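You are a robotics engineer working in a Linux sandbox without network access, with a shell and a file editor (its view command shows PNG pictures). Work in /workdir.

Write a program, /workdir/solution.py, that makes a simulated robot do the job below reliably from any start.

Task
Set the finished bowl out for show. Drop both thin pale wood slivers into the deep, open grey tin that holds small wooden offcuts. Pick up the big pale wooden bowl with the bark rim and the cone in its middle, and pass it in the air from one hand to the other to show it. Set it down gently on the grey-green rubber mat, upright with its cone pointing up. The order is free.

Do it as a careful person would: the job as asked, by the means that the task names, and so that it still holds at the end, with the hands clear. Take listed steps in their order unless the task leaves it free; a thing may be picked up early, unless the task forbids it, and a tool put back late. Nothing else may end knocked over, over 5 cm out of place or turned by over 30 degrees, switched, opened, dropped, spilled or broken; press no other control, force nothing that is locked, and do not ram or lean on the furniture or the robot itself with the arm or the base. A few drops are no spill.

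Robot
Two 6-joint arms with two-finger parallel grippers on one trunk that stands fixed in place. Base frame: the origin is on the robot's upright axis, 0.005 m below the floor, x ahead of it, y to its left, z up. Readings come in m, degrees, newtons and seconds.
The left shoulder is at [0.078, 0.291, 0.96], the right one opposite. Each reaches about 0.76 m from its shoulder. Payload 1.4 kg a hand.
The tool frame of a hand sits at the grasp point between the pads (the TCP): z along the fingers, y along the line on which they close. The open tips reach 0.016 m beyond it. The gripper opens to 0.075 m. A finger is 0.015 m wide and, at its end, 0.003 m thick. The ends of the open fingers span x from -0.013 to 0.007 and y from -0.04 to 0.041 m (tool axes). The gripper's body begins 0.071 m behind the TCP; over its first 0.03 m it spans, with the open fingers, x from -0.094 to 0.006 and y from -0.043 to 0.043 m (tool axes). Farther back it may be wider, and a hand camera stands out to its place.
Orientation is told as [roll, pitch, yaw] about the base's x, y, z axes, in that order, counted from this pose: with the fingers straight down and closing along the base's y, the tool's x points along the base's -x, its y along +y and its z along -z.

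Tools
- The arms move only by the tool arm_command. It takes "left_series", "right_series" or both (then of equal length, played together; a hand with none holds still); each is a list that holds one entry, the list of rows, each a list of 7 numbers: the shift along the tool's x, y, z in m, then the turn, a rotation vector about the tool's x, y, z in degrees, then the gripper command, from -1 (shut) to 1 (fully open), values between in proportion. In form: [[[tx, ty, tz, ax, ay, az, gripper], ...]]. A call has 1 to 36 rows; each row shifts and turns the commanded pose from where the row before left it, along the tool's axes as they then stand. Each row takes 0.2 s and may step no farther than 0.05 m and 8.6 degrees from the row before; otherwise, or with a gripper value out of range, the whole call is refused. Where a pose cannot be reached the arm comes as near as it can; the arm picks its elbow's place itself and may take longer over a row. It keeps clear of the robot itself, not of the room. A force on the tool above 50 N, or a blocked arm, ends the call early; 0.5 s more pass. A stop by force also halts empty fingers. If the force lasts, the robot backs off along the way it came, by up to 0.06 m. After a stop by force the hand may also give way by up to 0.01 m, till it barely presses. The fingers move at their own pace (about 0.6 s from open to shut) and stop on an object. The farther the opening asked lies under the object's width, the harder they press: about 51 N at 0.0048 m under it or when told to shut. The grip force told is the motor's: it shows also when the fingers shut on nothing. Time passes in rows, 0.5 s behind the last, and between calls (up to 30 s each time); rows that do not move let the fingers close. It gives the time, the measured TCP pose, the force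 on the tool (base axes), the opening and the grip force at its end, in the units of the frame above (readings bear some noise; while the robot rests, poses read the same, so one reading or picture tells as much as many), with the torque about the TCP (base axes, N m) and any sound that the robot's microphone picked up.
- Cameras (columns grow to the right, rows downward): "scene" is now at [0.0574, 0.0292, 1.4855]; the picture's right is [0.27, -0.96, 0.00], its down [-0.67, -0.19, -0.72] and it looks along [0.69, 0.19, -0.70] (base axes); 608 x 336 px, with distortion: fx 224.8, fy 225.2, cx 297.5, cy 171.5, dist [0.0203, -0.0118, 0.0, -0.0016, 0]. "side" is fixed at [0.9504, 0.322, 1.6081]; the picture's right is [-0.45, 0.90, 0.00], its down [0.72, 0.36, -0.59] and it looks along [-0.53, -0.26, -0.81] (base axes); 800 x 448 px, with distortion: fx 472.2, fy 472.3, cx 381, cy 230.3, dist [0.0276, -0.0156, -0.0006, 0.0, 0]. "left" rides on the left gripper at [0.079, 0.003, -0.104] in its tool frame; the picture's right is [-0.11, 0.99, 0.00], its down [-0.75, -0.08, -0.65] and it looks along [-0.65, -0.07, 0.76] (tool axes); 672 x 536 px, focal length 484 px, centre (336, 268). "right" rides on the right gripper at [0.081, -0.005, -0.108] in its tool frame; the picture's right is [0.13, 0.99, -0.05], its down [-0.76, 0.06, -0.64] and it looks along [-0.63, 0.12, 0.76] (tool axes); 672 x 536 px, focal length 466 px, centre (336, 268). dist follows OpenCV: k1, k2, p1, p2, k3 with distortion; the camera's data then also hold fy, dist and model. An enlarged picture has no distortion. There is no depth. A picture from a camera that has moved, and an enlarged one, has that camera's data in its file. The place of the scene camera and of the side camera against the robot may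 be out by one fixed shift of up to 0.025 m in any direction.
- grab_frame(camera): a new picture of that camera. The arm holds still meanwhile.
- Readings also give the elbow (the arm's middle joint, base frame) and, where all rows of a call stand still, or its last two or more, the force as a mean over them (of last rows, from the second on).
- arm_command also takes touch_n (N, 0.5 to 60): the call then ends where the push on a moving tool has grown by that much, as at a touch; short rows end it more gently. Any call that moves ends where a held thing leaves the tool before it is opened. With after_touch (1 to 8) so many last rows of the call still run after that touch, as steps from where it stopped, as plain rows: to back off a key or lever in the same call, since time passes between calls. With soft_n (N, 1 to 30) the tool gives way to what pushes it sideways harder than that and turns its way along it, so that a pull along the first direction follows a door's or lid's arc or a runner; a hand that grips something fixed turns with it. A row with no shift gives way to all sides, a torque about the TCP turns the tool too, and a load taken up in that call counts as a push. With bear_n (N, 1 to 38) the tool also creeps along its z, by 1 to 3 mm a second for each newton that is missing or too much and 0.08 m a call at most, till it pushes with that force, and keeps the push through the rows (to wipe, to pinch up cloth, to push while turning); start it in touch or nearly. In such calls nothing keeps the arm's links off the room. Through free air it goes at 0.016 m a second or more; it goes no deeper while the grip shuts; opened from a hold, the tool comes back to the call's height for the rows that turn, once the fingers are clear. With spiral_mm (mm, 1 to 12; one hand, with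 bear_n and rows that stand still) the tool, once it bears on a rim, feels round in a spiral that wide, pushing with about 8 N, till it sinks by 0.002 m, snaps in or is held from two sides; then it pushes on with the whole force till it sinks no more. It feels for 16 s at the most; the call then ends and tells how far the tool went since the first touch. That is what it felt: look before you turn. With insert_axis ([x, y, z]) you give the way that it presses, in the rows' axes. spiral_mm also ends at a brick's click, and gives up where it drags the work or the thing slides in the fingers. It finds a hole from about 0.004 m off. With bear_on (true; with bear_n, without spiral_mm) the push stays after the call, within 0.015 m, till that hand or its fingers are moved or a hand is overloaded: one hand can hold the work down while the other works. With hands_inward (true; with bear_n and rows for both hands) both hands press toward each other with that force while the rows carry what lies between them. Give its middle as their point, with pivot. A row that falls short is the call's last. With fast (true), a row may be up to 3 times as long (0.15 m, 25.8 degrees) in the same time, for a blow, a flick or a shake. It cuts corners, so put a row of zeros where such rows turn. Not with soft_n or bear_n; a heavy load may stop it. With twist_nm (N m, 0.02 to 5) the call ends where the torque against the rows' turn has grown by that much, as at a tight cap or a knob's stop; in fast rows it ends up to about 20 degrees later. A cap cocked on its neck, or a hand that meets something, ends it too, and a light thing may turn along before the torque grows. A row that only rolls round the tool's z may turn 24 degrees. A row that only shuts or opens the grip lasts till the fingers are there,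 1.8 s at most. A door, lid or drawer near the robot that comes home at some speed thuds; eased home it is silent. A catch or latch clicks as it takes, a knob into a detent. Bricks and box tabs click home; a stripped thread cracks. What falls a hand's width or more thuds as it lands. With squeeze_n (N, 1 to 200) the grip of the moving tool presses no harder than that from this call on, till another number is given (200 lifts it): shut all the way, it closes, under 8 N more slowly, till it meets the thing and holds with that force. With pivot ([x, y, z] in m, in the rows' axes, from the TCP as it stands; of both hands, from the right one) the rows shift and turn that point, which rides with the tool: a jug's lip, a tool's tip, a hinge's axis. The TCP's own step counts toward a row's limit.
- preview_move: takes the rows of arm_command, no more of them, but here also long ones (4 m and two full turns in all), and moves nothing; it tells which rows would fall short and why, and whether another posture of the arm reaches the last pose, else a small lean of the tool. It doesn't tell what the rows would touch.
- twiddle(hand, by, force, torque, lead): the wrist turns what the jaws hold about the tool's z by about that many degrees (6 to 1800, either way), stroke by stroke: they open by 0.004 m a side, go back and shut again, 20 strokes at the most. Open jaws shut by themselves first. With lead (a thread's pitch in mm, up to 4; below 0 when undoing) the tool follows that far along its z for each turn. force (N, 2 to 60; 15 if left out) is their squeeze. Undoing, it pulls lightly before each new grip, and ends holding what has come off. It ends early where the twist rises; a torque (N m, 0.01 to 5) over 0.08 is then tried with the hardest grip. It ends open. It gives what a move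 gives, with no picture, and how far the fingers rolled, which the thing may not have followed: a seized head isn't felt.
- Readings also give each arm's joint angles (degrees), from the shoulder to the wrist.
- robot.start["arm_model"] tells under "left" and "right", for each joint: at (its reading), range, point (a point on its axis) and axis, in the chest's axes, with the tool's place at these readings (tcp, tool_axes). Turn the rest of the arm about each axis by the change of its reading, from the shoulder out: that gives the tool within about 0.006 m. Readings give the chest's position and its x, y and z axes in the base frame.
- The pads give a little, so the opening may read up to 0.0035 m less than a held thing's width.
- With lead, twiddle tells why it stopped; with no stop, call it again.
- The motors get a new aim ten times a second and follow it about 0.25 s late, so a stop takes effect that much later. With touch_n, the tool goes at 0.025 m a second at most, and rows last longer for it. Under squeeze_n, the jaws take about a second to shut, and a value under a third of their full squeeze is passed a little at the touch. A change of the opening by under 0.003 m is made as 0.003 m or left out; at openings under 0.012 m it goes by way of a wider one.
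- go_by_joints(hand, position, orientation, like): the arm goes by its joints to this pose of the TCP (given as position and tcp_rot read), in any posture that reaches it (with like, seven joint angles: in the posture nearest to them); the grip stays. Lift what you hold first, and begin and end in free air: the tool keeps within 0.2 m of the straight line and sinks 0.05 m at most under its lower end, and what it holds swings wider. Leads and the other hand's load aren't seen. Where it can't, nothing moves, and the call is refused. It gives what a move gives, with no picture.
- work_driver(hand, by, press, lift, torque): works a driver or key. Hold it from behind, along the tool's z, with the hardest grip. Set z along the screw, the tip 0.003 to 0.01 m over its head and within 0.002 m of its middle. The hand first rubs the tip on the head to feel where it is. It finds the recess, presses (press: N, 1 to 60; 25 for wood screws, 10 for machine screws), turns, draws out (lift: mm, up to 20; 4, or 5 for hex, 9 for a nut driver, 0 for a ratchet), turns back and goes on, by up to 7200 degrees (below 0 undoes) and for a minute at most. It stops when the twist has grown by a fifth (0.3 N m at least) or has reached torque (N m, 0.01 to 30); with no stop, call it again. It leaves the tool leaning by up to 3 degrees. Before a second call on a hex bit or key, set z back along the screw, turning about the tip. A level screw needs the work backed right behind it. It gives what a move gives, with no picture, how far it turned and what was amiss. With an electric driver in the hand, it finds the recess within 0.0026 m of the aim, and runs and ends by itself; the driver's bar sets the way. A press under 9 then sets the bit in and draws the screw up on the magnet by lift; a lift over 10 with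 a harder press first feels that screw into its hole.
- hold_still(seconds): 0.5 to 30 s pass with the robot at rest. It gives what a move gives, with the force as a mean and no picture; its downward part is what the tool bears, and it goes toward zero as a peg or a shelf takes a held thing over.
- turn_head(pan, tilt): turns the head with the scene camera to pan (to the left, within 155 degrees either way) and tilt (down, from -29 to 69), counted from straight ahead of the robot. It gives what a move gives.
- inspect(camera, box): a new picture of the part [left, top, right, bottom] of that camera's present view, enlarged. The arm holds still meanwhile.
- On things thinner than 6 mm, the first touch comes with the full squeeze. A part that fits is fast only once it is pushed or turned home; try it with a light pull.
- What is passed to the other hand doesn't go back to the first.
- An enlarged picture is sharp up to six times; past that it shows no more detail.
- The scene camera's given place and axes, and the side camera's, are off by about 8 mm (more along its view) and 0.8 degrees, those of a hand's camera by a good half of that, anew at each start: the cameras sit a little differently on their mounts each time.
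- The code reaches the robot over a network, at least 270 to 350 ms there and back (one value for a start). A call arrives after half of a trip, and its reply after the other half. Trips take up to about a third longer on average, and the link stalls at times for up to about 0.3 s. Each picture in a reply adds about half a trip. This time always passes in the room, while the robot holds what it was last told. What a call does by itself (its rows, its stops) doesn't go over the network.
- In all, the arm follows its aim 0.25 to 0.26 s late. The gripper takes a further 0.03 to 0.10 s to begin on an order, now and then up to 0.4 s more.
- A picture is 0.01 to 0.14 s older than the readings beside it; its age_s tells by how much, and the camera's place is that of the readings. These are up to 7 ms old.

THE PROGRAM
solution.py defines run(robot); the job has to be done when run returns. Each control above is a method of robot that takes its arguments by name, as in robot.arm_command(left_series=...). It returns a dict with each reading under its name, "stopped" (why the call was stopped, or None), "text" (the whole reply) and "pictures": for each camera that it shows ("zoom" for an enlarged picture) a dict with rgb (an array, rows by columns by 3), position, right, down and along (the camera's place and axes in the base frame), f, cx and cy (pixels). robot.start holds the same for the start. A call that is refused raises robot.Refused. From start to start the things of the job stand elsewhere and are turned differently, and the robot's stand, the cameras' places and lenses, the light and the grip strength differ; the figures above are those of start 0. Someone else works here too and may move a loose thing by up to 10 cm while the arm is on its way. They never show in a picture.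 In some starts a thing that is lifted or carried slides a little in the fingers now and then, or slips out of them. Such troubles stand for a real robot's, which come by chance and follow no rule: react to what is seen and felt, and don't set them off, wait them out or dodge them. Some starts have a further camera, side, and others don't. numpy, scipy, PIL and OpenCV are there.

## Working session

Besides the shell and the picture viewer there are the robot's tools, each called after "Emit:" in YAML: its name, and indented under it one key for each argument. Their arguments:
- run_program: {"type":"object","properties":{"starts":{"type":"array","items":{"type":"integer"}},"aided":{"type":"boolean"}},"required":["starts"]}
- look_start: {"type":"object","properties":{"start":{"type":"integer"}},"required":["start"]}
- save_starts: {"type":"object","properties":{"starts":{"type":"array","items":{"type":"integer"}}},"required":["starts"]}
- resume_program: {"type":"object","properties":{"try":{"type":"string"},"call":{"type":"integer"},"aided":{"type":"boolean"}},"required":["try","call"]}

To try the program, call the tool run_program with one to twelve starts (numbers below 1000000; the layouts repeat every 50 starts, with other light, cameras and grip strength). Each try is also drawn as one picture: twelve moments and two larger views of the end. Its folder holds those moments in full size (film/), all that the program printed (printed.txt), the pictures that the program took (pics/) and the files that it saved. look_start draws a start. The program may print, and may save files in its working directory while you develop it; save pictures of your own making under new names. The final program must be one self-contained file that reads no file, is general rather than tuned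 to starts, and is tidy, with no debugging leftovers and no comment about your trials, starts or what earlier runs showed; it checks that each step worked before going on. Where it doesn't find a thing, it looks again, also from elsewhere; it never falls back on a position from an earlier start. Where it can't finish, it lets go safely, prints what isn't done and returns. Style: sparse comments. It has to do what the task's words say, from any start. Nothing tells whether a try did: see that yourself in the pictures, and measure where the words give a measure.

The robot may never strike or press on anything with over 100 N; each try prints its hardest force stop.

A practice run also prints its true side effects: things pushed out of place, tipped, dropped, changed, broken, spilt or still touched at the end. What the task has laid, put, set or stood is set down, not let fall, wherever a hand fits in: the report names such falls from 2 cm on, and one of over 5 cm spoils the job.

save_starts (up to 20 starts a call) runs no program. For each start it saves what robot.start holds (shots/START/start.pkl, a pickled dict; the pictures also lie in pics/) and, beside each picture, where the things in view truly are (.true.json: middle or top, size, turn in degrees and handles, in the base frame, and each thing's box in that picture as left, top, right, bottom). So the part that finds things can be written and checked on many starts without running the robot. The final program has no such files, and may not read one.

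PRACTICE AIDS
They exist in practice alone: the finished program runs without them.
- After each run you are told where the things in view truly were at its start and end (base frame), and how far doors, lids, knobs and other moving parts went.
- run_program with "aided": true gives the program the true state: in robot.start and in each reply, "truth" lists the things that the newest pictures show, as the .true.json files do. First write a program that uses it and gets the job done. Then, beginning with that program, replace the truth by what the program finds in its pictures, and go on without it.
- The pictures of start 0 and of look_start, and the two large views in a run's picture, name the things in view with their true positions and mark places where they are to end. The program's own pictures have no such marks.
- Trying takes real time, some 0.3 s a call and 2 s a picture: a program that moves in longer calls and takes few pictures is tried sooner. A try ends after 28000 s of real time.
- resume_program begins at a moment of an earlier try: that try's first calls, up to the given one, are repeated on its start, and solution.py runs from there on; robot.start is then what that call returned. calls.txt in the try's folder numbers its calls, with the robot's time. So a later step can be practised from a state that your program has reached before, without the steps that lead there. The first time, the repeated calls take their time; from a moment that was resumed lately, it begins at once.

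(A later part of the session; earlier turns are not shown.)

```bash
cd /workdir/dev && cat parts/35_body.py parts/50_scout.py parts/60_planner.py
```

```text
class Leg:
    """One hand's part in a move: through these joint angles, to this load and opening."""

    def __init__(self, hand, path=(), weight=None, opening=None, trim=None):
        self.hand = hand
        self.path = subdivide([hand.aim, *(path if len(path) else [hand.aim])], 4)
        poses = [hand.arm.pose(q) for q in self.path]
        self.marks = np.cumsum([0] + [span(a, b) + 1e-6 for a, b in zip(poses, poses[1:])])
        self.length = self.marks[-1]
        opening = hand.opening if opening is None else opening
        self.ends = [(hand.weight, hand.weight if weight is None else weight),
                     (opening if len(path) else hand.opening, opening),
                     (hand.trim, hand.trim * np.exp(-(self.length / 0.05) ** 2) if trim is None else trim)]

    def row(self, share):
        """Advance the hand's aim to this share of the way, and give the row that does so."""
        hand = self.hand
        hand.aim = np.array([np.interp(share * self.length, self.marks, angles) for angles in self.path.T])
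        hand.weight, hand.opening, hand.trim = (a + (b - a) * share for a, b in self.ends)
        before, hand.told = hand.told, hand.arm.pose(hand.command())
        shift, turn = compose(inverse(before), hand.told)
        return [*shift.tolist(), *rotation_vector(turn).tolist(), float(np.clip(2 * hand.opening / WIDEST - 1, -1, 1))]


class Body:
    """Moves the arms and takes the pictures."""

    def __init__(self, robot, belief):
        self.robot, self.belief = robot, belief
        self.hands = [Hand(name, robot.start, belief) for name in ("left", "right")]
        belief.assume("scene", 0, [0.012, 0.012, 0.015, 0.7, 0.7, 0.7])
        self.overview = self.gaze = None

    def read(self, reply):
        for hand in self.hands:
            hand.read(reply)

    def move(self, *legs, speed=0.2, seconds=0.6, rest=1, **options):
        """Play the legs together, easing in and out."""
        rows = max(seconds, max(leg.length for leg in legs) / speed) / 0.2
        calls = int(np.ceil(rows / 28))
        ramp = np.arange(int(np.ceil(rows / calls)) + 3) / 3 + 1 / 6
        pace = np.tile(np.minimum(1, np.minimum(ramp, ramp[::-1])), calls)
        for shares in np.split(np.cumsum(pace) / np.cumsum(pace)[-1], calls):
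            series = {leg.hand.name + "_series": [[leg.row(share) for share in [*shares, *[shares[-1]] * rest]]]
                      for leg in legs}
            try:
                reply = self.robot.arm_command(**series, **options)
                trouble = reply["stopped"] or next((key for key in reply if "as far as" in key), None)
            except self.robot.Refused as refusal:
                reply, trouble = self.robot.hold_still(seconds=0.5), str(refusal)
            self.read(reply)
            if trouble:
                for leg in legs:
                    self.resume(leg.hand)
                raise Setback(f"a move was cut short: {trouble}")

    def resume(self, hand):
        """Give the arm a known aim again, where it now is."""
        hand.resume()
        p, R = hand.told
        try:
            self.read(self.robot.go_by_joints(
                hand=hand.name, position=p.tolist(), like=np.insert(hand.q, 2, 0).tolist(),
                orientation=Rotation.from_matrix(R @ DOWN).as_euler("xyz", degrees=True).tolist()))
        except self.robot.Refused:
            hand.told = hand.arm.pose(hand.q)

    def settle(self, hand, within=0.002):
        """Trim the command until the readings agree with the aim."""
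        for _ in range(3):
            if np.linalg.norm(hand.pose()[0] - hand.pose(hand.aim)[0]) < within:
                break
            self.move(Leg(hand, trim=np.clip(hand.trim + 0.9 * (hand.aim - hand.q), -3, 3)), seconds=0.2)

    def hide_arms(self, view):
        for hand in self.hands:
            if hand is not view.hand:
                centres, radii = hand.balls(hand.q, hand.width)
                view.hide_balls(centres, 1.3 * radii)
        return view

    def look_around(self, pan=0, tilt=55):
        if self.gaze != (pan, tilt):
            self.read(self.robot.turn_head(pan=pan, tilt=tilt))
            self.gaze = pan, tilt
        self.overview = View(self.robot.grab_frame(camera="scene")["pictures"]["scene"], self.belief, "scene")
        return self.hide_arms(self.overview)

    def zoom(self, middle, reach):
        """An enlarged picture from the head of what lies round this place."""
        self.overview.place()
        uv = self.overview.project(middle + reach * toward(np.arange(0.0, 360.0, 30.0)))
        size = np.array(self.overview.free.shape[::-1])
        low = np.clip(uv.min(0), 0, size - 20)
        box = np.append(low, np.clip(uv.max(0), low + 20, size)).astype(int).tolist()
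        picture = self.robot.inspect(camera="scene", box=box)["pictures"]["zoom"]
        self.belief.loosen("scene", [0.0002] * 3 + [0.02] * 3)
        return self.hide_arms(View(picture, self.belief, "scene"))

    def look_from(self, hand):
        """A picture from the hand, whose camera is first set right by the fingers that it shows."""
        hand.forget_play()
        view = View(self.robot.grab_frame(camera=hand.name)["pictures"][hand.name], self.belief, hand.name, hand)
        if hand.opening > 0:
            self.belief.fit(view, [], view.finger_outline, rough=0.0002, need=0.7)
        view.hide_gripper()
        return self.hide_arms(view)
class Scout:
    """Looks for the things and keeps track of them."""

    GAZES = (0, 55), (25, 50), (-25, 50), (0, 42)

    def __init__(self, body, bench):
        self.body, self.bench, self.belief = body, bench, bench.belief

    def search(self, spot, fits):
        """Try what spot() makes out in the head's view, turning the head until something fits."""
        return any(self.belief.first_fitting(spot(self.body.look_around(*gaze)), fits) for gaze in self.GAZES)

    def behind_things(self, view, tin=True):
        if "bowl" in self.belief:
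            view.hide(self.bench.bowl_points(self.bench.bowl), 4)
        if tin and "tin" in self.belief:
            view.hide(self.bench.tin_points(), 4)
        return view

    def find_mat(self):
        def fits(found):
            self.bench.expect_mat(self.body.overview.p, *found)
            return self.bench.fit_mat(self.body.zoom(found[0], 0.85 * found[2]), need=0.75)
        return self.search(self.bench.spot_mats, fits)

    def mat_moved(self):
        return self.bench.track_mat(self.behind_things(self.body.zoom(self.bench.mat, 0.27)))

    def find_tin(self):
        def fits(place):
            self.belief.assume("tin", [*place[:2], 0.047, 0.058], [0.014, 0.014, 0.004, 0.006])
            view = self.body.zoom(place + 0.03 * UP, 0.11)
            return self.bench.fit_tin(view) and self.bench.holds_offcuts(view)
        return self.search(self.bench.spot_tins, fits)

    def find_bowl(self):
        def spot(_):
            return self.bench.spot_bowls(self.body.zoom(self.bench.mat, 0.45), [0.2, -0.8], [0.9, 0.8])
        return self.search(spot, lambda mouth: self.bench.find_bowl(self.body.zoom(mouth - 0.04 * UP, 0.21), mouth))

    def survey(self):
        """Find everything anew; tells whether the tin and the bowl were seen."""
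        tin, bowl = self.find_tin(), self.find_bowl()
        self.bench.map_clutter(self.body.look_around())
        if self.mat_moved():
            self.bench.map_clutter(self.body.overview)
        return tin, bowl

    def bowl_in_place(self, spreads=(None,)):
        """Whether the head finds the bowl where it is expected; None if the arms hide it."""
        def fits(spread):
            if spread:
                self.bench.expect_bowl(pose, *spread)
            return self.bench.fit_bowl(view, need=0.65)
        pose = self.bench.bowl
        view = self.body.zoom(pose[0] + 0.07 * UP, 0.22)
        if view.sees(self.bench.bowl_points(pose)).mean() > 0.4:
            return self.belief.first_fitting(spreads, fits)
        return None

    def follow_bowl(self, hand):
        """Measure how the bowl sits in this hand."""
        if not hand.holding:
            raise Setback("the bowl has slipped out")
        self.bench.expect_bowl(compose(hand.pose(), hand.held), 0.006, 2.5)
        if self.bowl_in_place([None, (0.012, 7), (0.025, 12)]) is False:
            raise Setback("the bowl does not sit in the hand as it did")
        hand.held = compose(inverse(hand.pose()), self.bench.bowl)

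    def slivers(self, wanted):
        """The slivers that the head sees on and around the mat."""
        self.body.look_around()
        for reach in (0.2, 0.35):
            view = self.behind_things(self.body.zoom(self.bench.mat, reach))
            found = self.bench.spot_slivers(view, self.bench.mat, reach)
            if len(found) >= wanted:
                break
        return found

    def follow_sliver(self, hand, sliver, trusted):
        """Measure the sliver anew from the hand above it; a trusted one need not show."""
        middle, _, length = sliver
        from_mat = middle - self.bench.mat
        view = self.behind_things(self.body.look_from(hand))
        self.bench.fit_mat(view)
        middle = self.bench.mat + from_mat
        for seen, direction, extent in self.bench.spot_slivers(view, middle, 0.08, shaded=True):
            hidden = max(length - extent, 0) / 2
            seen = seen + toward(direction) * np.clip((middle - seen) @ toward(direction), -hidden, hidden)
            if np.linalg.norm(seen - middle) < 0.02:
                return seen, direction, max(length, extent)
        if not trusted:
            raise Setback("the sliver no longer lies where it lay")
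        return middle, *sliver[1:]
class Planner:
    """Chooses poses and ways by the arms' reach and by what stands around."""

    TOO_COSTLY = 40

    def __init__(self, bench, *clouds):
        self.bench = bench
        tin = bench.tin_points() if "tin" in bench.belief else -UP
        self.things = cKDTree(np.vstack([bench.clutter, tin, *clouds]))

    def gaps(self, centres, radii):
        """How far each of these balls keeps from the things, and from what is below."""
        floor = np.maximum(self.bench.height, PLATE_TOP * (centres[:, 0] - radii < PLATE_FRONT))
        return self.things.query(centres, distance_upper_bound=0.12)[0] - radii, centres[:, 2] - radii - floor

    def cost(self, hand, pose, opening, held=None):
        q = hand.solve(pose)
        margin = hand.arm.margin(q)
        if margin < 0:
            return np.inf
        centres, radii = hand.balls(q, opening)
        things, floor = self.gaps(centres, radii)
        cost = (2 * shortfall(things[:4].min(), 0.015) + 8 * shortfall(things[4:].min(), 0.035)
                + 6 * shortfall(floor[4:].min(), 0.02))
        if held:
            margin = min(margin, hand.arm.margin(q - BOWL_WEIGHT * hand.arm.sag(q, held)))
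            sight = unit(compose(pose, held)[0] + 0.1 * UP - self.bench.eye)
            cost += shortfall((np.linalg.norm(np.cross(centres - self.bench.eye, sight), axis=1) - radii).min(), 0.06)
        return cost + 4 * shortfall(margin, 10)

    def cheapest(self, options, rest):
        """The least total of an option's own cost and rest(option), with that option."""
        best = np.inf, None
        for own, option in sorted(options, key=first):
            if own >= min(best[0], self.TOO_COSTLY):
                break
            best = min(best, (own + rest(option), option), key=first)
        return best if best[0] < self.TOO_COSTLY else (np.inf, None)

    def route(self, hand, goal, opening):
        """The shortest of several ways to these joint angles that keeps clear."""
        def gap(q):
            return np.min(self.gaps(*hand.balls(q, opening)))

        def detours(q):
            p, R = hand.pose(q)
            inward = unit((hand.arm.foot - p) * FLAT)
            moved = [hand.solve((p + up * UP + back * inward, R))
                     for up, back in ((0.05, 0), (0.12, 0.03), (0.2, 0.08), (0.03, 0.1))]
            inside = [np.clip(angles, hand.arm.low + 2, hand.arm.high - 2) for angles in moved]
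            return [q, *inside, tucked(q[0])]

        def crowding(way):
            return 20 * min(shortfall(min(map(gap, subdivide([hand.aim, *way], 4))), wanted), 1.5)
        wanted = np.clip(0.8 * min(gap(hand.aim), gap(goal)), 0.015, 0.04)
        ways = [[first, second, goal] for first in detours(hand.aim) for second in detours(goal)]
        lengths = [np.linalg.norm(np.diff([hand.aim, *way], axis=0), axis=1).sum() / 500 for way in ways]
        return self.cheapest(zip(lengths, ways), crowding)[1]

    def reach_down(self, hand, point, rise, opening, options):
        return self.cheapest(options, lambda angles: sum(
            self.cost(hand, tips_at(point + up * UP, leaning(*angles)), opening) for up in (0, rise)) / 2)

    def pinch(self, hand, sliver):
        """Cost and yaw, lean and tilt of the best pinch across the sliver."""
        options = [((twist / 20) ** 2 + ((lean - 20) / 25) ** 2 + (tilt / 6) ** 2, (sliver[1] + end + twist, lean, tilt))
                   for end in (0, 180) for twist in range(-50, 51, 10)
                   for lean in range(-10, 61, 5) for tilt in range(-12, 13, 6)]
        return self.reach_down(hand, sliver[0] - 0.01 * UP, 0.05, PINCH_OPENING, options)

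    def release(self, hand, yaw, lean):
        """Cost and yaw, lean and tilt of the best way to hold a sliver, pinched like this, into the tin."""
        away = heading(self.bench.tin - hand.arm.foot)
        options = [((wrap(away + turn - yaw) / 120) ** 2 + (turn / 60) ** 2 + ((new - lean) / 25) ** 2,
                    (away + turn, new, 0)) for turn in range(-75, 76, 15) for new in range(0, 71, 5)]
        return self.reach_down(hand, self.bench.tin - 0.015 * UP, 0.06, NARROW_OPENING, options)

    def room(self, pose):
        """The cost of the bowl's nearness to other things and to the bench's edge."""
        gap = self.things.query(self.bench.bowl_points(pose), distance_upper_bound=0.1)[0].min()
        return 8 * shortfall(gap, 0.025) + sum(not self.bench.on_top(pose[0], far) for far in (0.06, 0.08, 0.1)) ** 2

    def hold(self, hand, pose, grip):
        """The cost of holding the bowl like this, and of coming to it or leaving it."""
        tool = compose(pose, grip)
        if unit((tool[0] - hand.arm.foot) * FLAT) @ tool[1][:, 2] < -0.05:
            return np.inf
        return (self.cost(hand, tool, RIM_OPENING, inverse(grip))
                + self.cost(hand, backed_off(tool, STAND_OFF), RIM_OPENING))

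    def stands(self):
        """Poses of the bowl on the mat, with their costs."""
        offsets = [0 * UP] + [far * toward(angle) for far in (0.018, 0.036) for angle in range(0, 360, 60)]
        poses = [(self.bench.mat + offset, rotation(UP * yaw)) for offset in offsets for yaw in range(0, 360, 15)]
        return [((np.linalg.norm(pose[0] - self.bench.mat) / 0.018) ** 2 + self.room(pose), pose) for pose in poses]

    def stand(self, hand, grip, stands, yaw=None):
        """Cost and pose of the best way to set the bowl down from this grip, turning it little from yaw."""
        if yaw is not None:
            stands = [(cost + (wrap(heading(pose[1][:, 0]) - yaw) / 100) ** 2, pose) for cost, pose in stands]
        return self.cheapest(stands, lambda pose: self.hold(hand, pose, grip))

    def final_grips(self, hand):
        """Grips with the cost of setting the bowl down from them."""
        stands = self.stands()
        return [(drawback + self.stand(hand, grip, stands)[0], grip) for grip, drawback in self.bench.rim_grips()]

    def grip(self, hand, pose, grips, beside=None):
        """Cost and choice of the best of these grips, away from the other hand's grip."""
        if beside:
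            grips = [(cost + 60 * shortfall(abs(wrap(heading(grip[0]) - heading(beside[0]))), 110), grip)
                     for cost, grip in grips]
        return self.cheapest(grips, lambda grip: self.hold(hand, pose, grip))

    def aside(self, hand, point):
        """Cost and choice of a grip, and of a place for the bowl that leaves this point free."""
        p, R = self.bench.bowl
        picks = [(drawback + self.hold(hand, (p, R), grip), grip) for grip, drawback in self.bench.rim_grips()]
        options = []
        for far, angle in itertools.product((0.06, 0.1, 0.14), range(0, 360, 30)):
            pose = p + far * toward(angle), R
            own = self.room(pose) + 100 * shortfall(np.linalg.norm(pose[0] - point), 0.25) + 50 * max(pose[0][0] - p[0], 0)
            options += [(own + cost + far, (grip, pose)) for cost, grip in picks]
        return self.cheapest(options, lambda option: self.hold(hand, option[1], option[0]))

    def handover(self, giver, taker, final_grips):
        """Cost and choice of the first hand's grip and of the pose in which it offers the bowl."""
        start, mat = self.bench.bowl, self.bench.mat
        picks = [(drawback + self.hold(giver, start, grip), grip) for grip, drawback in self.bench.rim_grips()]
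        options = []
        for share, nearer, turn in itertools.product((0, 0.25, 0.5, 0.75), (-0.04, 0, 0.04, 0.08), range(-90, 91, 15)):
            place = mat + share * (start[0] - mat) + [-nearer, 0, SHOW_HEIGHT]
            pose = place, rotation(UP * (heading(start[1][:, 0]) + turn))
            own = self.room(pose) + (turn / 90) ** 2 + (nearer / 0.1) ** 2 + (share - 0.4) ** 2
            options += [(own + cost, (grip, pose)) for cost, grip in picks]

        def rest(option):
            cost = self.hold(giver, option[1], option[0])
            return cost if cost > self.TOO_COSTLY else cost + self.grip(taker, option[1], final_grips, option[0])[0]
        return self.cheapest(options, rest)
```

```bash
cd /workdir/dev && cat parts/40_bench.py
```

```text
def ring(radius, z, angles):
    """Points and tangents of a level arc about the origin, brighter outside."""
    return toward(angles) * np.reshape(radius, (-1, 1)) + UP * np.reshape(z, (-1, 1)), toward(angles + 90)


def tint(rgb):
    """Warmth (red over blue) and redness (red over green), as logarithms."""
    level = np.log(rgb + 8)
    return level[..., :1] - level[..., :0:-1]


class Bench:
    """What stands on the bench, and how it is found in pictures."""

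    ANGLES = np.arange(0.0, 360.0, 2.0)

    def __init__(self, belief):
        self.belief = belief
        self.radii = self.flaws = self.top = self.eye = None
        self.clutter = np.zeros((0, 3))

    @property
    def height(self):
        return self.belief["mat"][2] - MAT_THICKNESS

    @property
    def mat(self):
        return self.belief["mat"][:3]

    @property
    def tin(self):
        """The middle of the tin's mouth."""
        x, y, _, depth = self.belief["tin"]
        return np.array([x, y, self.height + depth])

    @property
    def bowl(self):
        """The pose of the bowl's foot."""
        x, y, z, roll, pitch, yaw = self.belief["bowl"]
        return np.array([x, y, self.height + z]), rotation([roll, pitch, 0]) @ rotation(UP * yaw)

    def expect_bowl(self, pose, shift, turn):
        p, R = pose
        axis = np.cross(UP, R[:, 2])
        tilt = unit(axis) * np.degrees(np.arctan2(np.linalg.norm(axis), R[2, 2]))
        yaw = heading((rotation(-tilt) @ R)[:, 0])
        spread = np.append(np.ones(3) * shift, np.ones(3) * turn)
        self.belief.assume("bowl", [p[0], p[1], p[2] - self.height, tilt[0], tilt[1], yaw], spread)

    def below(self, pose):
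        """The pose in which the bowl would stand right below this one."""
        z = self.mat[2] if self.on_mat(pose[0], grow=0.02) else self.height
        return pose[0] * FLAT + z * UP, rotation(UP * heading(pose[1][:, 0]))

    def wood_colour(self, view):
        """The colour of the bench top in this picture."""
        grid = level_grid([0.38, -0.45], [0.75, 0.6], 0.008, self.height)
        colours = view.colours(grid)[view.sees(grid)]
        if len(colours) < 50:
            colours = view.rgb.reshape(-1, 3)[::50]
        warm = colours[colours[:, 0] >= np.percentile(colours[:, 0], 90) * 0.7]
        return np.median(warm, 0)

    def on_mat(self, point, grow=0.0):
        yaw, length, width = self.belief["mat"][3:]
        return (np.abs((point - self.mat) @ rotation(UP * yaw))[:2] < [length / 2 + grow, width / 2 + grow]).all()

    def mat_corners(self):
        yaw, length, width = self.belief["mat"][3:]
        corners = np.array([[1, -1, 0], [1, 1, 0], [-1, 1, 0], [-1, -1, 0]]) * [length / 2, width / 2, 0]
        return self.mat + corners @ rotation(UP * yaw).T

    def expect_mat(self, eye, middle, yaw, side):
        """Take it that the mat lies about here, at a distance from the eye that is yet to be found."""
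        self.belief.assume("mat", [*middle, yaw, side, side], [0.006, 0.006, 0.0001, 3, 0.006, 0.006])
        self.belief.loosen_along("mat", np.array([*(middle - eye), 0, side, side]) * 0.08)

    def fit_mat(self, view, need=0.55):
        along = np.linspace(0.04, 0.96, 24)[:, None, None]
        corners = self.mat_corners()
        facing = (np.cross(np.roll(corners, -1, 0) - corners, UP) * (view.p - corners)).sum(1) > 0

        def outline():
            starts = self.mat_corners()
            sides = np.roll(starts, -1, 0) - starts
            points = starts + along * sides - np.outer(facing, UP) * MAT_THICKNESS
            return points.reshape(-1, 3), np.tile(unit(sides), (len(along), 1))
        return self.belief.fit(view, ["mat"], outline, need=need)

    def spot_mats(self, view):
        """Dark, even squares on wood, as if at a usual bench height: middle, turn and side of the likeliest."""
        step, band, found = 0.005, 4, []
        plan = level_grid([-0.6, -0.6], [0.6, 0.6], step, 0.0)
        for yaw in range(-45, 45, 5):
            grid = plan @ rotation(UP * yaw).T + [0.5, 0.0, USUAL_HEIGHT]
            light = sample(view.light, view.project(grid))
            warmth = tint(view.colours(grid))[..., 0]
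            woodiness = light + warmth
            allowed = view.sees(grid) & (np.abs(grid[..., 0] - 0.55) < 0.3)
            for side in range(31, 63, 2):
                inner = cv2.blur(woodiness, (side - 2, side - 2))
                uneven = np.sqrt(np.maximum(cv2.blur(woodiness ** 2, (side - 2, side - 2)) - inner ** 2, 0))
                rises = []
                for axis, way in itertools.product((0, 1), (1, -1)):
                    strip = cv2.blur(woodiness, (band - 1, side) if axis else (side, band - 1))
                    rises.append(np.roll(strip, way * ((side + band) // 2), axis)
                                 - np.roll(strip, way * ((side - band) // 2), axis))
                score = (np.min(rises, 0) + 0.5 * np.mean(rises, 0) - uneven) * allowed
                at = np.unravel_index(score.argmax(), score.shape)
                found.append((score[at], grid[at], yaw, side * step))
        best = []
        for score, middle, yaw, side in sorted(found, key=first, reverse=True):
            if score > 0.15 and all(np.linalg.norm(middle - other[0]) > 0.1 for other in best):
                best.append((middle, yaw, side))
        return best[:3]

    def track_mat(self, view):
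        """Follow the mat by as much of it as shows; tells whether it has been moved."""
        step, wood, found = 0.003, self.wood_colour(view), []
        _, _, _, yaw, length, width = self.belief["mat"]
        plan = level_grid([-0.3, -0.3], [0.3, 0.3], step, 0.0)
        distance = np.linalg.norm(plan, axis=-1)
        for turn in range(-30, 31, 5):
            grid = self.mat + plan @ rotation(UP * (yaw + turn)).T
            colours = view.colours(grid)
            rubber = (tint(colours)[..., 0] < tint(wood)[0] - 0.22) & (colours[..., 0] < 0.85 * wood[0])
            counts = view.sees(grid) & self.on_top(grid, 0.03)
            area = cv2.blur((2.0 * rubber - 1) * counts, (int(length / step) | 1, int(width / step) | 1)) * length * width
            score = area - 0.002 * distance - 1e-5 * abs(turn) - (distance > 0.15)
            if turn == 0:
                unmoved = area[distance < 0.008].max()
            found.append((score.max(), grid[np.unravel_index(score.argmax(), score.shape)], yaw + turn))
        score, middle, yaw = max(found, key=first)
        moved = score > unmoved + 0.0006
        if moved:
            self.belief["mat"] = [*middle, yaw, length, width]
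            self.belief.loosen("mat", [0.008, 0.008, 0, 4, 0, 0])
        self.fit_mat(view)
        return moved

    @staticmethod
    def tin_outline(radius, depth, away):
        """The far wall against the bright lip, the lip against the near wall, and that against the bench."""
        far = ring(radius - 0.002, depth, np.linspace(-100, 100, 40) + away)
        near = ring(radius, depth - 0.002, np.linspace(120, 240, 24) + away)
        foot = ring(radius - 0.001, 0.0, np.linspace(100, 260, 24) + away)
        return np.vstack([far[0], near[0], foot[0]]), np.vstack([far[1], -near[1], foot[1]])

    def fit_tin(self, view):
        away = heading(self.tin - view.p)

        def outline():
            x, y, radius, depth = self.belief["tin"]
            points, tangents = self.tin_outline(radius, depth, away)
            return points + [x, y, self.height], tangents
        return self.belief.fit(view, ["mat", "tin"], outline, rough=0.0008, need=0.5)

    def spot_tins(self, view):
        """Places where something round, dark and grey stands, likeliest first."""
        wood = self.wood_colour(view)
        grey = np.clip((tint(wood)[0] - tint(view.rgb)[..., 0]) / 0.3, 0, 1)
        dark = np.clip(np.log(wood[0] / (view.rgb[..., 0] + 1)) / 0.6, 0, 1)
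        tinny = cv2.GaussianBlur((dark * (0.5 + 0.5 * grey) * view.free).astype(np.float32), (0, 0), 0.7)
        tinny[view.silhouette(self.mat_corners())] *= 0.4
        grid = level_grid([0.25, -0.75], [0.85, 0.75], 0.007, self.height)
        angles = np.arange(0.0, 360.0, 20.0)
        inside = sample(tinny, view.project(grid[:, :, None] + ring(0.034, 0.04, angles)[0])).mean(-1)
        around = sample(tinny, view.project(grid[:, :, None] + ring(0.074, 0.03, angles)[0])).mean(-1)
        score = inside - around - 0.5 * np.linalg.norm(grid - self.mat, axis=-1)
        return [grid[at] for at in peaks(score, 13, 8) if inside[at] - around[at] > 0.2]

    def holds_offcuts(self, view):
        """Whether the tin is deep, grey inside and has bits of wood in it."""
        _, _, radius, depth = self.belief["tin"]
        grid = level_grid([-radius] * 2, [radius] * 2, 0.0015, 0.0)
        warmth = tint(view.colours(self.tin + grid))[np.linalg.norm(grid, axis=-1) < 0.85 * radius, 0]
        wood = tint(self.wood_colour(view))[0]
        grey = np.percentile(warmth, 35)
        return depth > 0.8 * radius and wood - grey > 0.25 and (warmth > (grey + wood) / 2).mean() > 0.015

    def tin_points(self):
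        _, _, radius, depth = self.belief["tin"]
        return np.vstack([self.tin + ring(radius, -z, self.ANGLES[::7])[0] for z in np.linspace(0, depth, 5)])

    def rim(self):
        """The line where the bark meets the inside of the bowl, in the bowl's own axes."""
        _, _, x, y, z, size = self.belief["form"]
        radii = self.radii * size
        return ring(radii, z + WALL_RISE * (radii - radii.mean()), self.ANGLES)[0] + [x, y, 0]

    def shown_rim(self, eye):
        """Which points of the rim the bowl itself does not hide from this place."""
        cone, mouth = self.belief["form"][:2]
        rim = self.rim()
        sight = unit(compose(inverse(self.bowl), (eye, np.eye(3)))[0] - rim)
        rays = rim[:, None] + sight[:, None] * np.arange(0.015, 0.33, 0.01)[:, None]
        radius = np.hypot(rays[..., 0], rays[..., 1])
        beside = rim[np.round(heading(rays.T).T / 2).astype(int) % len(rim)]
        inward = np.hypot(beside[..., 0], beside[..., 1]) - radius
        in_wall = (inward > -0.008) & (rays[..., 2] < beside[..., 2] - WALL_RISE * inward + 0.002)
        in_cone = (rays[..., 2] < cone + 0.003) & (radius < mouth + 0.008 + 0.45 * (cone - rays[..., 2]))
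        return ~(in_wall | in_cone).any(1)

    def fit_bowl(self, view, need=0.55):
        p, R = self.bowl
        from_above = unit(view.p - p - R[:, 2] * self.belief["form"][0]) @ R[:, 2] > 0.3
        shown = self.shown_rim(view.p)

        def outline():
            place, axes = self.bowl
            rim = self.rim()
            points, tangents = rim[shown], unit(np.roll(rim, 2, 0) - np.roll(rim, -2, 0))[shown]
            if from_above:
                cone, mouth = self.belief["form"][:2]
                lip = ring(mouth, cone, self.ANGLES[::3])
                points, tangents = np.vstack([points, lip[0]]), np.vstack([tangents, lip[1]])
            return place + points @ axes.T, tangents @ axes.T
        return shown.any() and self.belief.fit(view, ["mat", "bowl", "form"], outline, rough=0.001, need=need)

    def rim_grips(self):
        """Tool poses that clamp the wall, in the bowl's axes, each with a measure of its drawbacks."""
        grips, rim = [], self.rim()
        for index in range(0, len(rim), 5):
            angle = self.ANGLES[index]
            drawback = (self.radii[index] - self.radii.min()) / 0.04
            drawback += 20 * shortfall(np.abs(wrap(self.flaws - angle)).min(initial=180), 30)
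            inward = -unit(toward(angle) + WALL_RISE * UP)
            normal = unit(UP - WALL_RISE * toward(angle))
            for flip in (1, -1):
                axes = np.stack([flip * np.cross(normal, inward), flip * normal, inward], 1)
                grips.append(((rim[index] + GRIP_DEPTH * inward - 0.005 * normal, axes), drawback))
        return grips

    def bowl_points(self, pose):
        """Points all over the bowl's underside, rim and cone."""
        rim = self.rim()[::3]
        cone, mouth = self.belief["form"][:2]
        edge = rim + 0.006 * toward(self.ANGLES[::3])
        wall = [edge - (toward(self.ANGLES[::3]) + WALL_RISE * UP) * inward - 0.008 * UP
                for inward in (0, 0.02, 0.04, 0.06)]
        points = np.vstack([rim, *wall, ring(mouth + 0.003, cone, self.ANGLES[::12])[0]])
        return pose[0] + points @ pose[1].T

    def follow_rim(self, view, mouth, size):
        """Follow the bark round the cone whose mouth shows at this pixel: foot, radii and clearness."""
        foot = view.on_level(mouth, self.height + CONE_HEIGHT * size) - UP * CONE_HEIGHT * size
        radii = size * np.arange(0.68, 1.4, 0.008)
        spokes = toward(self.ANGLES)[:, None] * radii[:, None]
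        points = foot + spokes + UP * (RIM_HEIGHT * size + WALL_RISE * (radii - size))[:, None]
        light = sample(view.light, view.project(points))
        fall = np.roll(light, 2, 1) - np.roll(light, -2, 1)
        dimmed = np.maximum.accumulate(light, 1) - np.roll(light, 3, 1)
        gain = (np.clip(fall, -0.1, 0.25) + 0.1 * fall - 0.5 * np.clip(dimmed - 0.1, 0, 0.4))
        gain *= ndimage.minimum_filter1d(view.sees(points), 7, 1)
        gain[:, :3] = gain[:, -3:] = 0
        jumps = 0.012 * np.abs(np.subtract.outer(*[np.arange(len(radii))] * 2)) ** 1.5
        total, choices, count = np.zeros(len(radii)), [], len(self.ANGLES)
        for row in np.vstack([gain[-30:], gain, gain[:30]]):
            options = total - jumps
            choices.append(options.argmax(1))
            total = options.max(1) + row
        path = [total.argmax()]
        for choice in choices[:0:-1]:
            path.append(choice[path[-1]])
        path = np.array(path[::-1][30:30 + count])
        return foot, radii[path], (gain[np.arange(count), path] > 0.08).mean()

    def spot_bowls(self, view, low, high):
        """Dark mouths in pale wood with bark all round them: their places, likeliest first."""
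        size = 0.14
        grid = level_grid(low, high, 0.004, self.height + CONE_HEIGHT * size)
        light = sample(view.light, view.project(grid))
        soft = cv2.GaussianBlur(light, (0, 0), 1.0)
        around = [np.roll(soft, np.round(10 * toward(angle)[:2]).astype(int), (0, 1)) for angle in self.ANGLES[::15]]
        hollow = cv2.filter2D(light, -1, disc(13) / disc(13).sum())
        score = (0.7 * np.mean(around, 0) + 0.3 * np.min(around, 0) - hollow)
        score *= ndimage.minimum_filter(view.sees(grid), 11)
        found = [(self.follow_rim(view, view.project(grid[at]), size)[2], grid[at])
                 for at in peaks(score, 15, 6) if score[at] > 0.15]
        return [mouth for _, mouth in sorted(found, key=first, reverse=True)]

    def find_bowl(self, view, mouth):
        """Measure the standing bowl whose cone opens at about this place; the first time, learn its form."""
        self.belief.assume("mouth", [*mouth[:2], 0.025], [0.006, 0.006, 0.003])

        def outline():
            x, y, radius = self.belief["mouth"]
            points, tangents = ring(radius, mouth[2], self.ANGLES[::3])
            return points + [x, y, 0], tangents
        if not self.belief.fit(view, ["mouth"], outline, need=0.7):
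            return False
        x, y, radius = self.belief["mouth"]
        pixel, size = view.project([x, y, mouth[2]]), radius / MOUTH_RADIUS
        for _ in range(3):
            foot, radii, clearness = self.follow_rim(view, pixel, size)
            size = radii.mean()
        if clearness < 0.75 or not 0.1 < size < 0.19:
            return False
        if "form" in self.belief:
            misfits = [np.abs(np.roll(self.radii, k) - radii).mean() for k in range(len(radii))]
            self.expect_bowl((foot, rotation(UP * self.ANGLES[np.argmin(misfits)])), [0.006, 0.006, 0.003], 2.5)
            return self.fit_bowl(view, need=0.7)
        self.radii = ndimage.gaussian_filter1d(radii, 1.5, mode="wrap")
        self.belief.assume("form", [CONE_HEIGHT * size, radius, 0, 0, RIM_HEIGHT * size, 1],
                           [0.003, 0.002, 0.002, 0.002, 0.003, 0.02])
        self.expect_bowl((foot, np.eye(3)), [0.008, 0.008, 0.001], 0.1)
        inward = (toward(self.ANGLES) + WALL_RISE * UP)[:, None] * np.linspace(0.008, 0.025, 8)[:, None]
        wall = sample(view.light, view.project(foot + self.rim()[:, None] - inward)).mean(1)
        stained = ndimage.median_filter(wall, 25, mode="wrap") - wall > 0.15
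        notched = ndimage.median_filter(radii, 17, mode="wrap") - radii > 0.006
        self.flaws = self.ANGLES[stained | notched]
        return self.fit_bowl(view)

    def on_top(self, points, margin):
        """Whether these points lie over the bench top, at least so far from its edges."""
        corner, axes, size = self.top
        inward = (points - corner) @ axes.T
        return ((inward > margin) & (inward < size - margin)).all(-1)

    def find_top(self, view, bare):
        """Points all over the bench top: the oblong that best covers the bare wood."""
        best = 0, None
        for yaw in range(-24, 25, 2):
            grid = level_grid([0.1, -1.1], [0.9, 1.1], 0.0125, self.height) @ rotation(UP * yaw).T
            gain = (sample(bare.astype(np.float32), view.project(grid)) - 0.5) * view.sees(grid)
            rows = slice(len(grid) * 2 // 5, len(grid) * 2 // 3)
            for _ in range(2):
                columns = best_run(gain[rows].sum(0))
                rows = best_run(gain[:, columns].sum(1))
            best = max(best, (gain[rows, columns].sum(), grid[rows, columns]), key=first)
        return best[1]

    def map_clutter(self, view):
        """Stack up points wherever something that is not wood rises from the bench top."""
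        wood = self.wood_colour(view)
        off_tint = np.abs(tint(view.rgb) - tint(wood)) / [0.3, 0.13]
        woody = (off_tint.max(-1) < 1) & (view.rgb[..., 0] > 0.45 * wood[0])
        woody |= view.silhouette(self.mat_corners(), 2)
        if "tin" in self.belief:
            woody |= view.silhouette(self.tin_points(), 2)
        if "bowl" in self.belief:
            woody |= view.silhouette(self.bowl_points(self.bowl), 3)
        top = self.find_top(view, woody)
        sides = np.array([top[0, -1], top[-1, 0]]) - top[0, 0]
        self.top, self.eye = (top[0, 0], unit(sides), np.linalg.norm(sides, axis=1)), view.p
        levels = np.arange(0.01, 0.3, 0.015)
        columns = top[2:-2, 3:].reshape(-1, 1, 3) + UP * levels[:, None]
        foreign = sample(~woody * view.free, view.project(columns))
        evidence = np.cumsum(foreign - 0.65, 1)
        filled = (np.arange(len(levels)) <= evidence.argmax(1)[:, None]) & (foreign[:, :2].min(1) > 0.5)[:, None]
        self.clutter = columns[filled & (evidence.max(1) > 0.5)[:, None]]

    def spot_slivers(self, view, middle, reach, shaded=False):
        """Thin pale strips that lie on the mat or the bench: middle, heading and length, clearest first."""
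        grid = level_grid(middle[:2] - reach, middle[:2] + reach, 0.001, self.mat[2] + SLIVER_THICKNESS)
        rgb, wood = view.colours(grid), self.wood_colour(view)
        pale = np.log(rgb.min(-1) + 8)
        rise = pale - cv2.morphologyEx(pale, cv2.MORPH_OPEN, disc(21))
        mask = (rise > np.maximum(0.55 * cv2.dilate(rise, disc(9)), 0.2)) & view.sees(grid)
        labels, _ = ndimage.label(ndimage.binary_opening(mask, np.ones((2, 2))))
        found = []
        for label, box in enumerate(ndimage.find_objects(labels), 1):
            box = tuple(slice(max(s.start - 9, 0), s.stop + 9) for s in box)
            blob = labels[box] == label
            if not 90 < blob.sum() < 1100:
                continue
            centre = grid[box][blob].mean(0)
            spreads, axes = np.linalg.eigh(np.cov(grid[box][blob][:, :2].T))
            width, length = np.sqrt(13 * np.abs(spreads))
            colour = np.median(rgb[box][blob], 0)
            border = ndimage.binary_dilation(blob, iterations=8) & ~ndimage.binary_dilation(blob, iterations=4)
            clearness = np.median(pale[box][blob]) - np.percentile(pale[box][border], 80)
            slender = 0.022 < length < 0.09 and width < min(0.016, length / 2.2)
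            white = tint(colour)[0] < tint(wood)[0] - 0.15 and clearness > 0.17
            bright = shaded or self.on_mat(centre) or colour[1] > 1.05 * wood[1]
            if slender and white and bright and self.on_top(centre, 0):
                if not self.on_mat(centre):
                    centre = view.on_level(view.project(centre), self.height + SLIVER_THICKNESS)
                found.append((clearness, centre, heading(axes[:, 1]), length))
        return [entry[1:] for entry in sorted(found, key=first, reverse=True)]
```

```bash
cd /workdir/dev && cat parts/70_job.py
```

```text
class Job:
    """The steps of the job, each checked and started over if it fails."""

    def __init__(self, robot):
        self.belief = Belief()
        self.body, self.bench = Body(robot, self.belief), Bench(self.belief)
        self.scout = Scout(self.body, self.bench)
        self.hands, self.move = self.body.hands, self.body.move
        self.binned, self.lying, self.pinched = 0, [], None
        self.receiver, self.standing = None, False

    def planner(self, hand):
        """A planner to which the bowl and the other arm are in the way too."""
        clouds = [other.surface() for other in self.hands if other is not hand]
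        if "bowl" in self.belief:
            clouds.append(self.bench.bowl_points(self.bench.bowl))
        return Planner(self.bench, *clouds)

    def straight(self, hand, pose, speed=0.06, **leg):
        self.move(Leg(hand, hand.line(pose), **leg), speed=speed)

    def travel(self, hand, pose, opening, speed=0.2):
        goal = np.clip(hand.solve(pose), hand.arm.low + 1, hand.arm.high - 1)
        if hand.parked:
            self.move(Leg(hand, [tucked(goal[0])], opening=opening))
        self.move(Leg(hand, self.planner(hand).route(hand, goal, opening), opening=opening), speed=speed)

    def park(self, hand):
        self.move(Leg(hand, [*self.planner(hand).route(hand, tucked(hand.aim[0]), hand.opening), PARKED]))

    def withdraw(self, hand):
        line = hand.line(backed_off(hand.pose(hand.aim), STAND_OFF))
        self.move(Leg(hand, list(itertools.takewhile(lambda q: hand.arm.margin(q) > -1, line))), speed=0.06)
        self.park(hand)

    def clear_view(self):
        """Raise both hands, draw them in and swing them aside."""
        legs = []
        for hand in self.hands:
            raised = hand.solve(shifted(hand.pose(), UP * max(1.0 - hand.pose()[0][2], 0)))
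            legs.append(Leg(hand, [np.clip(raised, hand.arm.low, hand.arm.high), tucked(raised[0] / 2), PARKED]))
        self.move(*legs)

    def look_from_hands(self, point):
        """Pictures of this place from both hands, held high and near the body."""
        legs = []
        for hand in self.hands:
            way = point - hand.arm.foot
            yaw = np.clip(heading(way), -50, 50)
            lean = np.degrees(np.arctan2(np.hypot(way[0], way[1]) - 0.17, 0.14 - way[2])) - 32
            q = hand.arm.joints(hand.arm.foot + 0.26 * toward(yaw) + 0.08 * UP, leaning(yaw, max(lean, 15)))
            legs.append(Leg(hand, [tucked(q[0]), q], opening=WIDEST))
        self.move(*legs, rest=2)
        views = [self.scout.behind_things(self.body.look_from(hand)) for hand in self.hands]
        self.move(*[Leg(hand, [tucked(hand.aim[0]), PARKED]) for hand in self.hands])
        return views

    def take_bearings(self):
        """Find the mat, and the height of the bench from how the hands see it."""
        self.clear_view()
        for aside in (0.0, 0.08, -0.08):
            if self.scout.find_mat():
                views = self.look_from_hands(self.bench.mat + [0, aside, 0])
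                if sum(self.bench.fit_mat(view) for view in views):
                    return
        raise Setback("the mat was not found")

    def find_slivers(self):
        found = self.scout.slivers(2 - self.binned)
        for point in (self.bench.mat, self.bench.tin):
            if not found and self.binned < 2:
                for view in self.look_from_hands(point):
                    self.bench.fit_mat(view)
                    found = found or self.bench.spot_slivers(view, point, 0.22)
        return found

    def plan_pinch(self, sliver):
        """Cost, hand and angles of the best way to take this sliver to the tin."""
        plans = [(np.inf, None, None)]
        for hand in self.hands:
            planner = self.planner(hand)
            cost, angles = planner.pinch(hand, sliver)
            if angles:
                plans.append((cost + planner.release(hand, *angles[:2])[0], hand, angles))
        return min(plans, key=first)

    def pick_sliver(self, hand, sliver, axes, trusted):
        self.travel(hand, backed_off(tips_at(sliver[0] + 0.04 * UP, axes), 0.05), PINCH_OPENING)
        for height, opening in ((0.03, PINCH_OPENING), (0.006, NARROW_OPENING)):
            sliver = self.scout.follow_sliver(hand, sliver, trusted)
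            self.straight(hand, tips_at(sliver[0] + height * UP, axes), opening=opening)
            self.body.settle(hand, max(height / 4, 0.0025))
        middle = self.scout.follow_sliver(hand, sliver, trusted)[0]
        self.belief.loosen("mat", [0.005, 0.005, 0, 2, 0, 0])
        for depth in (0.012, 0.018, 0.024):
            self.straight(hand, tips_at(middle - depth * UP, axes), speed=0.025)
            if hand.pose()[0][2] - hand.pose(hand.aim)[0][2] > 0.006:
                break
        self.pinched, hand.held = tips_at(middle, axes), None
        self.move(Leg(hand, opening=0), seconds=0, rest=5, squeeze_n=28)
        self.straight(hand, shifted(self.pinched, 0.05 * UP))
        if not hand.holding:
            raise Setback("the fingers did not get the sliver")

    def reach_into_tin(self, hand, axes):
        """Lower the fingertips into the tin, unless it no longer stands below them."""
        for depth, within in ((-0.35, 0.004), (0.3, 0.008)):
            if not hand.holding:
                raise Setback("the sliver was lost on the way")
            if not self.bench.fit_tin(self.body.look_from(hand)):
                return False
            self.straight(hand, tips_at(self.bench.tin - depth * self.belief["tin"][3] * UP, axes))
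            self.body.settle(hand, within)
        return True

    def bin_sliver(self, hand, yaw, lean):
        for _ in range(3):
            angles = self.planner(hand).release(hand, yaw, lean)[1]
            if not angles:
                break
            axes = leaning(*angles)
            self.travel(hand, tips_at(self.bench.tin + 0.045 * UP, axes), 0, speed=0.12)
            if self.reach_into_tin(hand, axes):
                self.move(Leg(hand, opening=NARROW_OPENING), seconds=0, rest=3)
                self.binned += 1
                self.straight(hand, tips_at(self.bench.tin + 0.045 * UP, axes))
                return
            self.park(hand)
            self.scout.survey()
        raise Setback("the tin was not reached")

    def clear_slivers(self):
        tried, uncovered = [], False
        for _ in range(10):
            tin, bowl = self.scout.survey()
            if not tin:
                raise Setback("the tin was not found")
            self.lying = self.find_slivers()
            plans = [(*self.plan_pinch(sliver), sliver) for sliver in self.lying[:max(2 - self.binned, 1)]]
            cost, hand, angles, sliver = min(plans, key=first, default=(np.inf, None, None, None))
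            try:
                if cost > 12 and bowl and not uncovered and (sliver or self.binned < 2):
                    uncovered = True
                    self.uncover(sliver[0] if sliver else (self.bench.mat + self.bench.bowl[0]) / 2)
                elif hand:
                    trusted = any(np.linalg.norm(sliver[0] - place) < 0.008 for place in tried)
                    tried.append(sliver[0])
                    self.pick_sliver(hand, sliver, leaning(*angles), trusted)
                    self.bin_sliver(hand, *angles[:2])
                    self.park(hand)
                else:
                    return
            except Setback as setback:
                self.recover(setback)

    def bowl_hands(self):
        """The hand that picks the bowl up, and the one that sets it on the mat."""
        return self.hands if self.bench.bowl[0][1] > self.bench.mat[1] - 0.15 else self.hands[::-1]

    def uncover(self, point):
        """Stand the bowl a little way off, if it overhangs this place."""
        if np.linalg.norm(point - self.bench.bowl[0]) > self.bench.radii.max() + 0.06:
            return
        hand = self.bowl_hands()[0]
        plan = Planner(self.bench).aside(hand, point)[1]
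        if plan:
            self.pick_bowl(hand, plan[0])
            self.carry(hand, shifted(plan[1], CARRY_HEIGHT * UP))
            self.set_down(hand, plan[1])
            self.withdraw(hand)

    def grip_bowl(self, hand, grip, holder=None):
        """Close on the rim of the bowl, which stands or is in the holder's hand."""
        planner, ready = self.planner(hand), backed_off(compose(self.bench.bowl, grip), STAND_OFF)
        outlooks = [((0.08 - up) * 50, shifted(ready, up * UP)) for up in (0, 0.02, 0.04, 0.06, 0.08)]
        outlook = planner.cheapest(outlooks, lambda pose: planner.cost(hand, pose, RIM_OPENING))[1]
        self.travel(hand, outlook or ready, RIM_OPENING)
        for distance in (STAND_OFF, 0):
            if holder:
                self.scout.follow_bowl(holder)
            elif self.scout.bowl_in_place() is False:
                raise Setback("the bowl no longer stands where it stood")
            self.bench.fit_bowl(self.body.look_from(hand))
            self.straight(hand, backed_off(compose(self.bench.bowl, grip), distance))
            self.body.settle(hand, 0.003)
        hand.held = compose(inverse(hand.pose()), self.bench.bowl)
        self.move(Leg(hand, opening=0), seconds=0.8, rest=3, squeeze_n=200)
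        if not hand.holding:
            raise Setback("the fingers did not get the rim")
        hand.held = compose(inverse(hand.pose()), self.bench.bowl)

    def carry(self, hand, pose, speed=0.09, **leg):
        self.move(Leg(hand, hand.line(pose, hand.held), **leg), speed=speed, seconds=1.0, rest=2)
        self.scout.follow_bowl(hand)

    def pick_bowl(self, hand, grip):
        self.grip_bowl(hand, grip)
        lifted = shifted(self.bench.below(self.bench.bowl), CARRY_HEIGHT * UP)
        self.carry(hand, lifted, speed=0.02, weight=BOWL_WEIGHT)
        self.carry(hand, lifted, weight=np.clip(hand.borne(), 2, 12))
        if self.bench.bowl[0][2] < self.bench.mat[2] + 0.01:
            raise Setback("the bowl did not come up")

    def release_bowl(self, hand):
        """Let go slowly, once the other hand has taken the weight if it holds the bowl too."""
        for other in self.hands:
            if other is not hand and other.holding:
                self.move(Leg(hand, weight=0), Leg(other, weight=hand.weight + other.weight), seconds=1.6)
        self.move(Leg(hand, opening=RIM_OPENING), seconds=1.6, rest=2)

    def set_down(self, hand, pose, looking=True):
        near = shifted(pose, 0.012 * UP)
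        if looking:
            self.carry(hand, near, speed=0.03)
        else:
            self.move(Leg(hand, hand.line(near, hand.held)), speed=0.02)
        self.move(Leg(hand, hand.line(pose, hand.held), weight=0), seconds=3.5)
        self.bench.expect_bowl(pose, 0.005, 1)
        self.release_bowl(hand)

    def pass_bowl(self):
        planner, (giver, taker) = Planner(self.bench), self.bowl_hands()
        final_grips = planner.final_grips(taker)
        plan = planner.handover(giver, taker, final_grips)[1]
        if not plan:
            raise Setback("the bowl cannot be reached")
        self.pick_bowl(giver, plan[0])
        self.carry(giver, plan[1])
        if span(self.bench.bowl, plan[1]) > 0.012:
            self.carry(giver, plan[1])
        grip = planner.grip(taker, self.bench.bowl, final_grips, inverse(giver.held))[1]
        if not grip:
            raise Setback("the second hand cannot reach the bowl")
        self.grip_bowl(taker, grip, giver)
        self.release_bowl(giver)
        if taker.holding:
            self.receiver = taker
        self.withdraw(giver)
        self.scout.follow_bowl(taker)

    def retake_bowl(self):
        planner = Planner(self.bench)
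        grip = planner.grip(self.receiver, self.bench.bowl, planner.final_grips(self.receiver))[1]
        if not grip:
            raise Setback("the bowl cannot be reached")
        self.pick_bowl(self.receiver, grip)

    def stand_bowl(self, hand):
        planner = Planner(self.bench)
        self.scout.mat_moved()
        for _ in range(3):
            pose = planner.stand(hand, inverse(hand.held), planner.stands(), heading(self.bench.bowl[1][:, 0]))[1]
            if not pose:
                raise Setback("the mat cannot be reached")
            self.carry(hand, shifted(pose, CARRY_HEIGHT * UP))
            if not self.scout.mat_moved():
                break
        self.set_down(hand, pose)
        self.withdraw(hand)

    def show_bowl(self):
        for tries_left in range(6, -1, -1):
            if not self.scout.survey()[1]:
                raise Setback("the bowl was not found standing")
            p, R = self.bench.bowl
            self.standing = np.linalg.norm(p - self.bench.mat) < 0.05 and R[2, 2] > np.cos(np.radians(4))
            if self.standing and self.receiver or not tries_left:
                return
            self.standing = False
            try:
                if self.receiver:
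                    self.retake_bowl()
                else:
                    self.pass_bowl()
                self.stand_bowl(self.receiver)
            except Setback as setback:
                self.recover(setback)

    def let_go(self, hand):
        """Put down what the hand holds, and draw it back."""
        if hand.holding and not hand.held:
            self.travel(hand, shifted(self.pinched, 0.05 * UP), 0)
            self.straight(hand, self.pinched)
            self.move(Leg(hand, opening=NARROW_OPENING))
        elif hand.holding and hand.weight and not all(other.holding for other in self.hands):
            self.set_down(hand, self.bench.below(compose(hand.pose(), hand.held)), looking=False)
        elif hand.holding:
            self.release_bowl(hand)
        elif hand.weight:
            self.body.resume(hand)
        if not hand.parked:
            self.withdraw(hand)

    def recover(self, setback):
        print(f"Setback: {setback}.")
        for hand in sorted(self.hands, key=lambda hand: (hand.holding, hand.weight)) * 3:
            try:
                self.let_go(hand)
            except Setback as further:
                print(f"Setback: {further}.")

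    def not_done(self):
        checks = [(self.lying, "a sliver still lies outside the tin"),
                  (not self.lying and self.binned < 2, f"only {self.binned} of the two slivers were seen into the tin"),
                  (not self.receiver, "the bowl was not passed to the other hand"),
                  (not self.standing, "the bowl does not stand on the mat")]
        return [text for failed, text in checks if failed]


def run(robot):
    job = Job(robot)
    try:
        job.take_bearings()
        job.clear_slivers()
        job.show_bowl()
    except Setback as setback:
        job.recover(setback)
    print(f"Not done: {'; '.join(job.not_done())}." if job.not_done() else "Done.")
```

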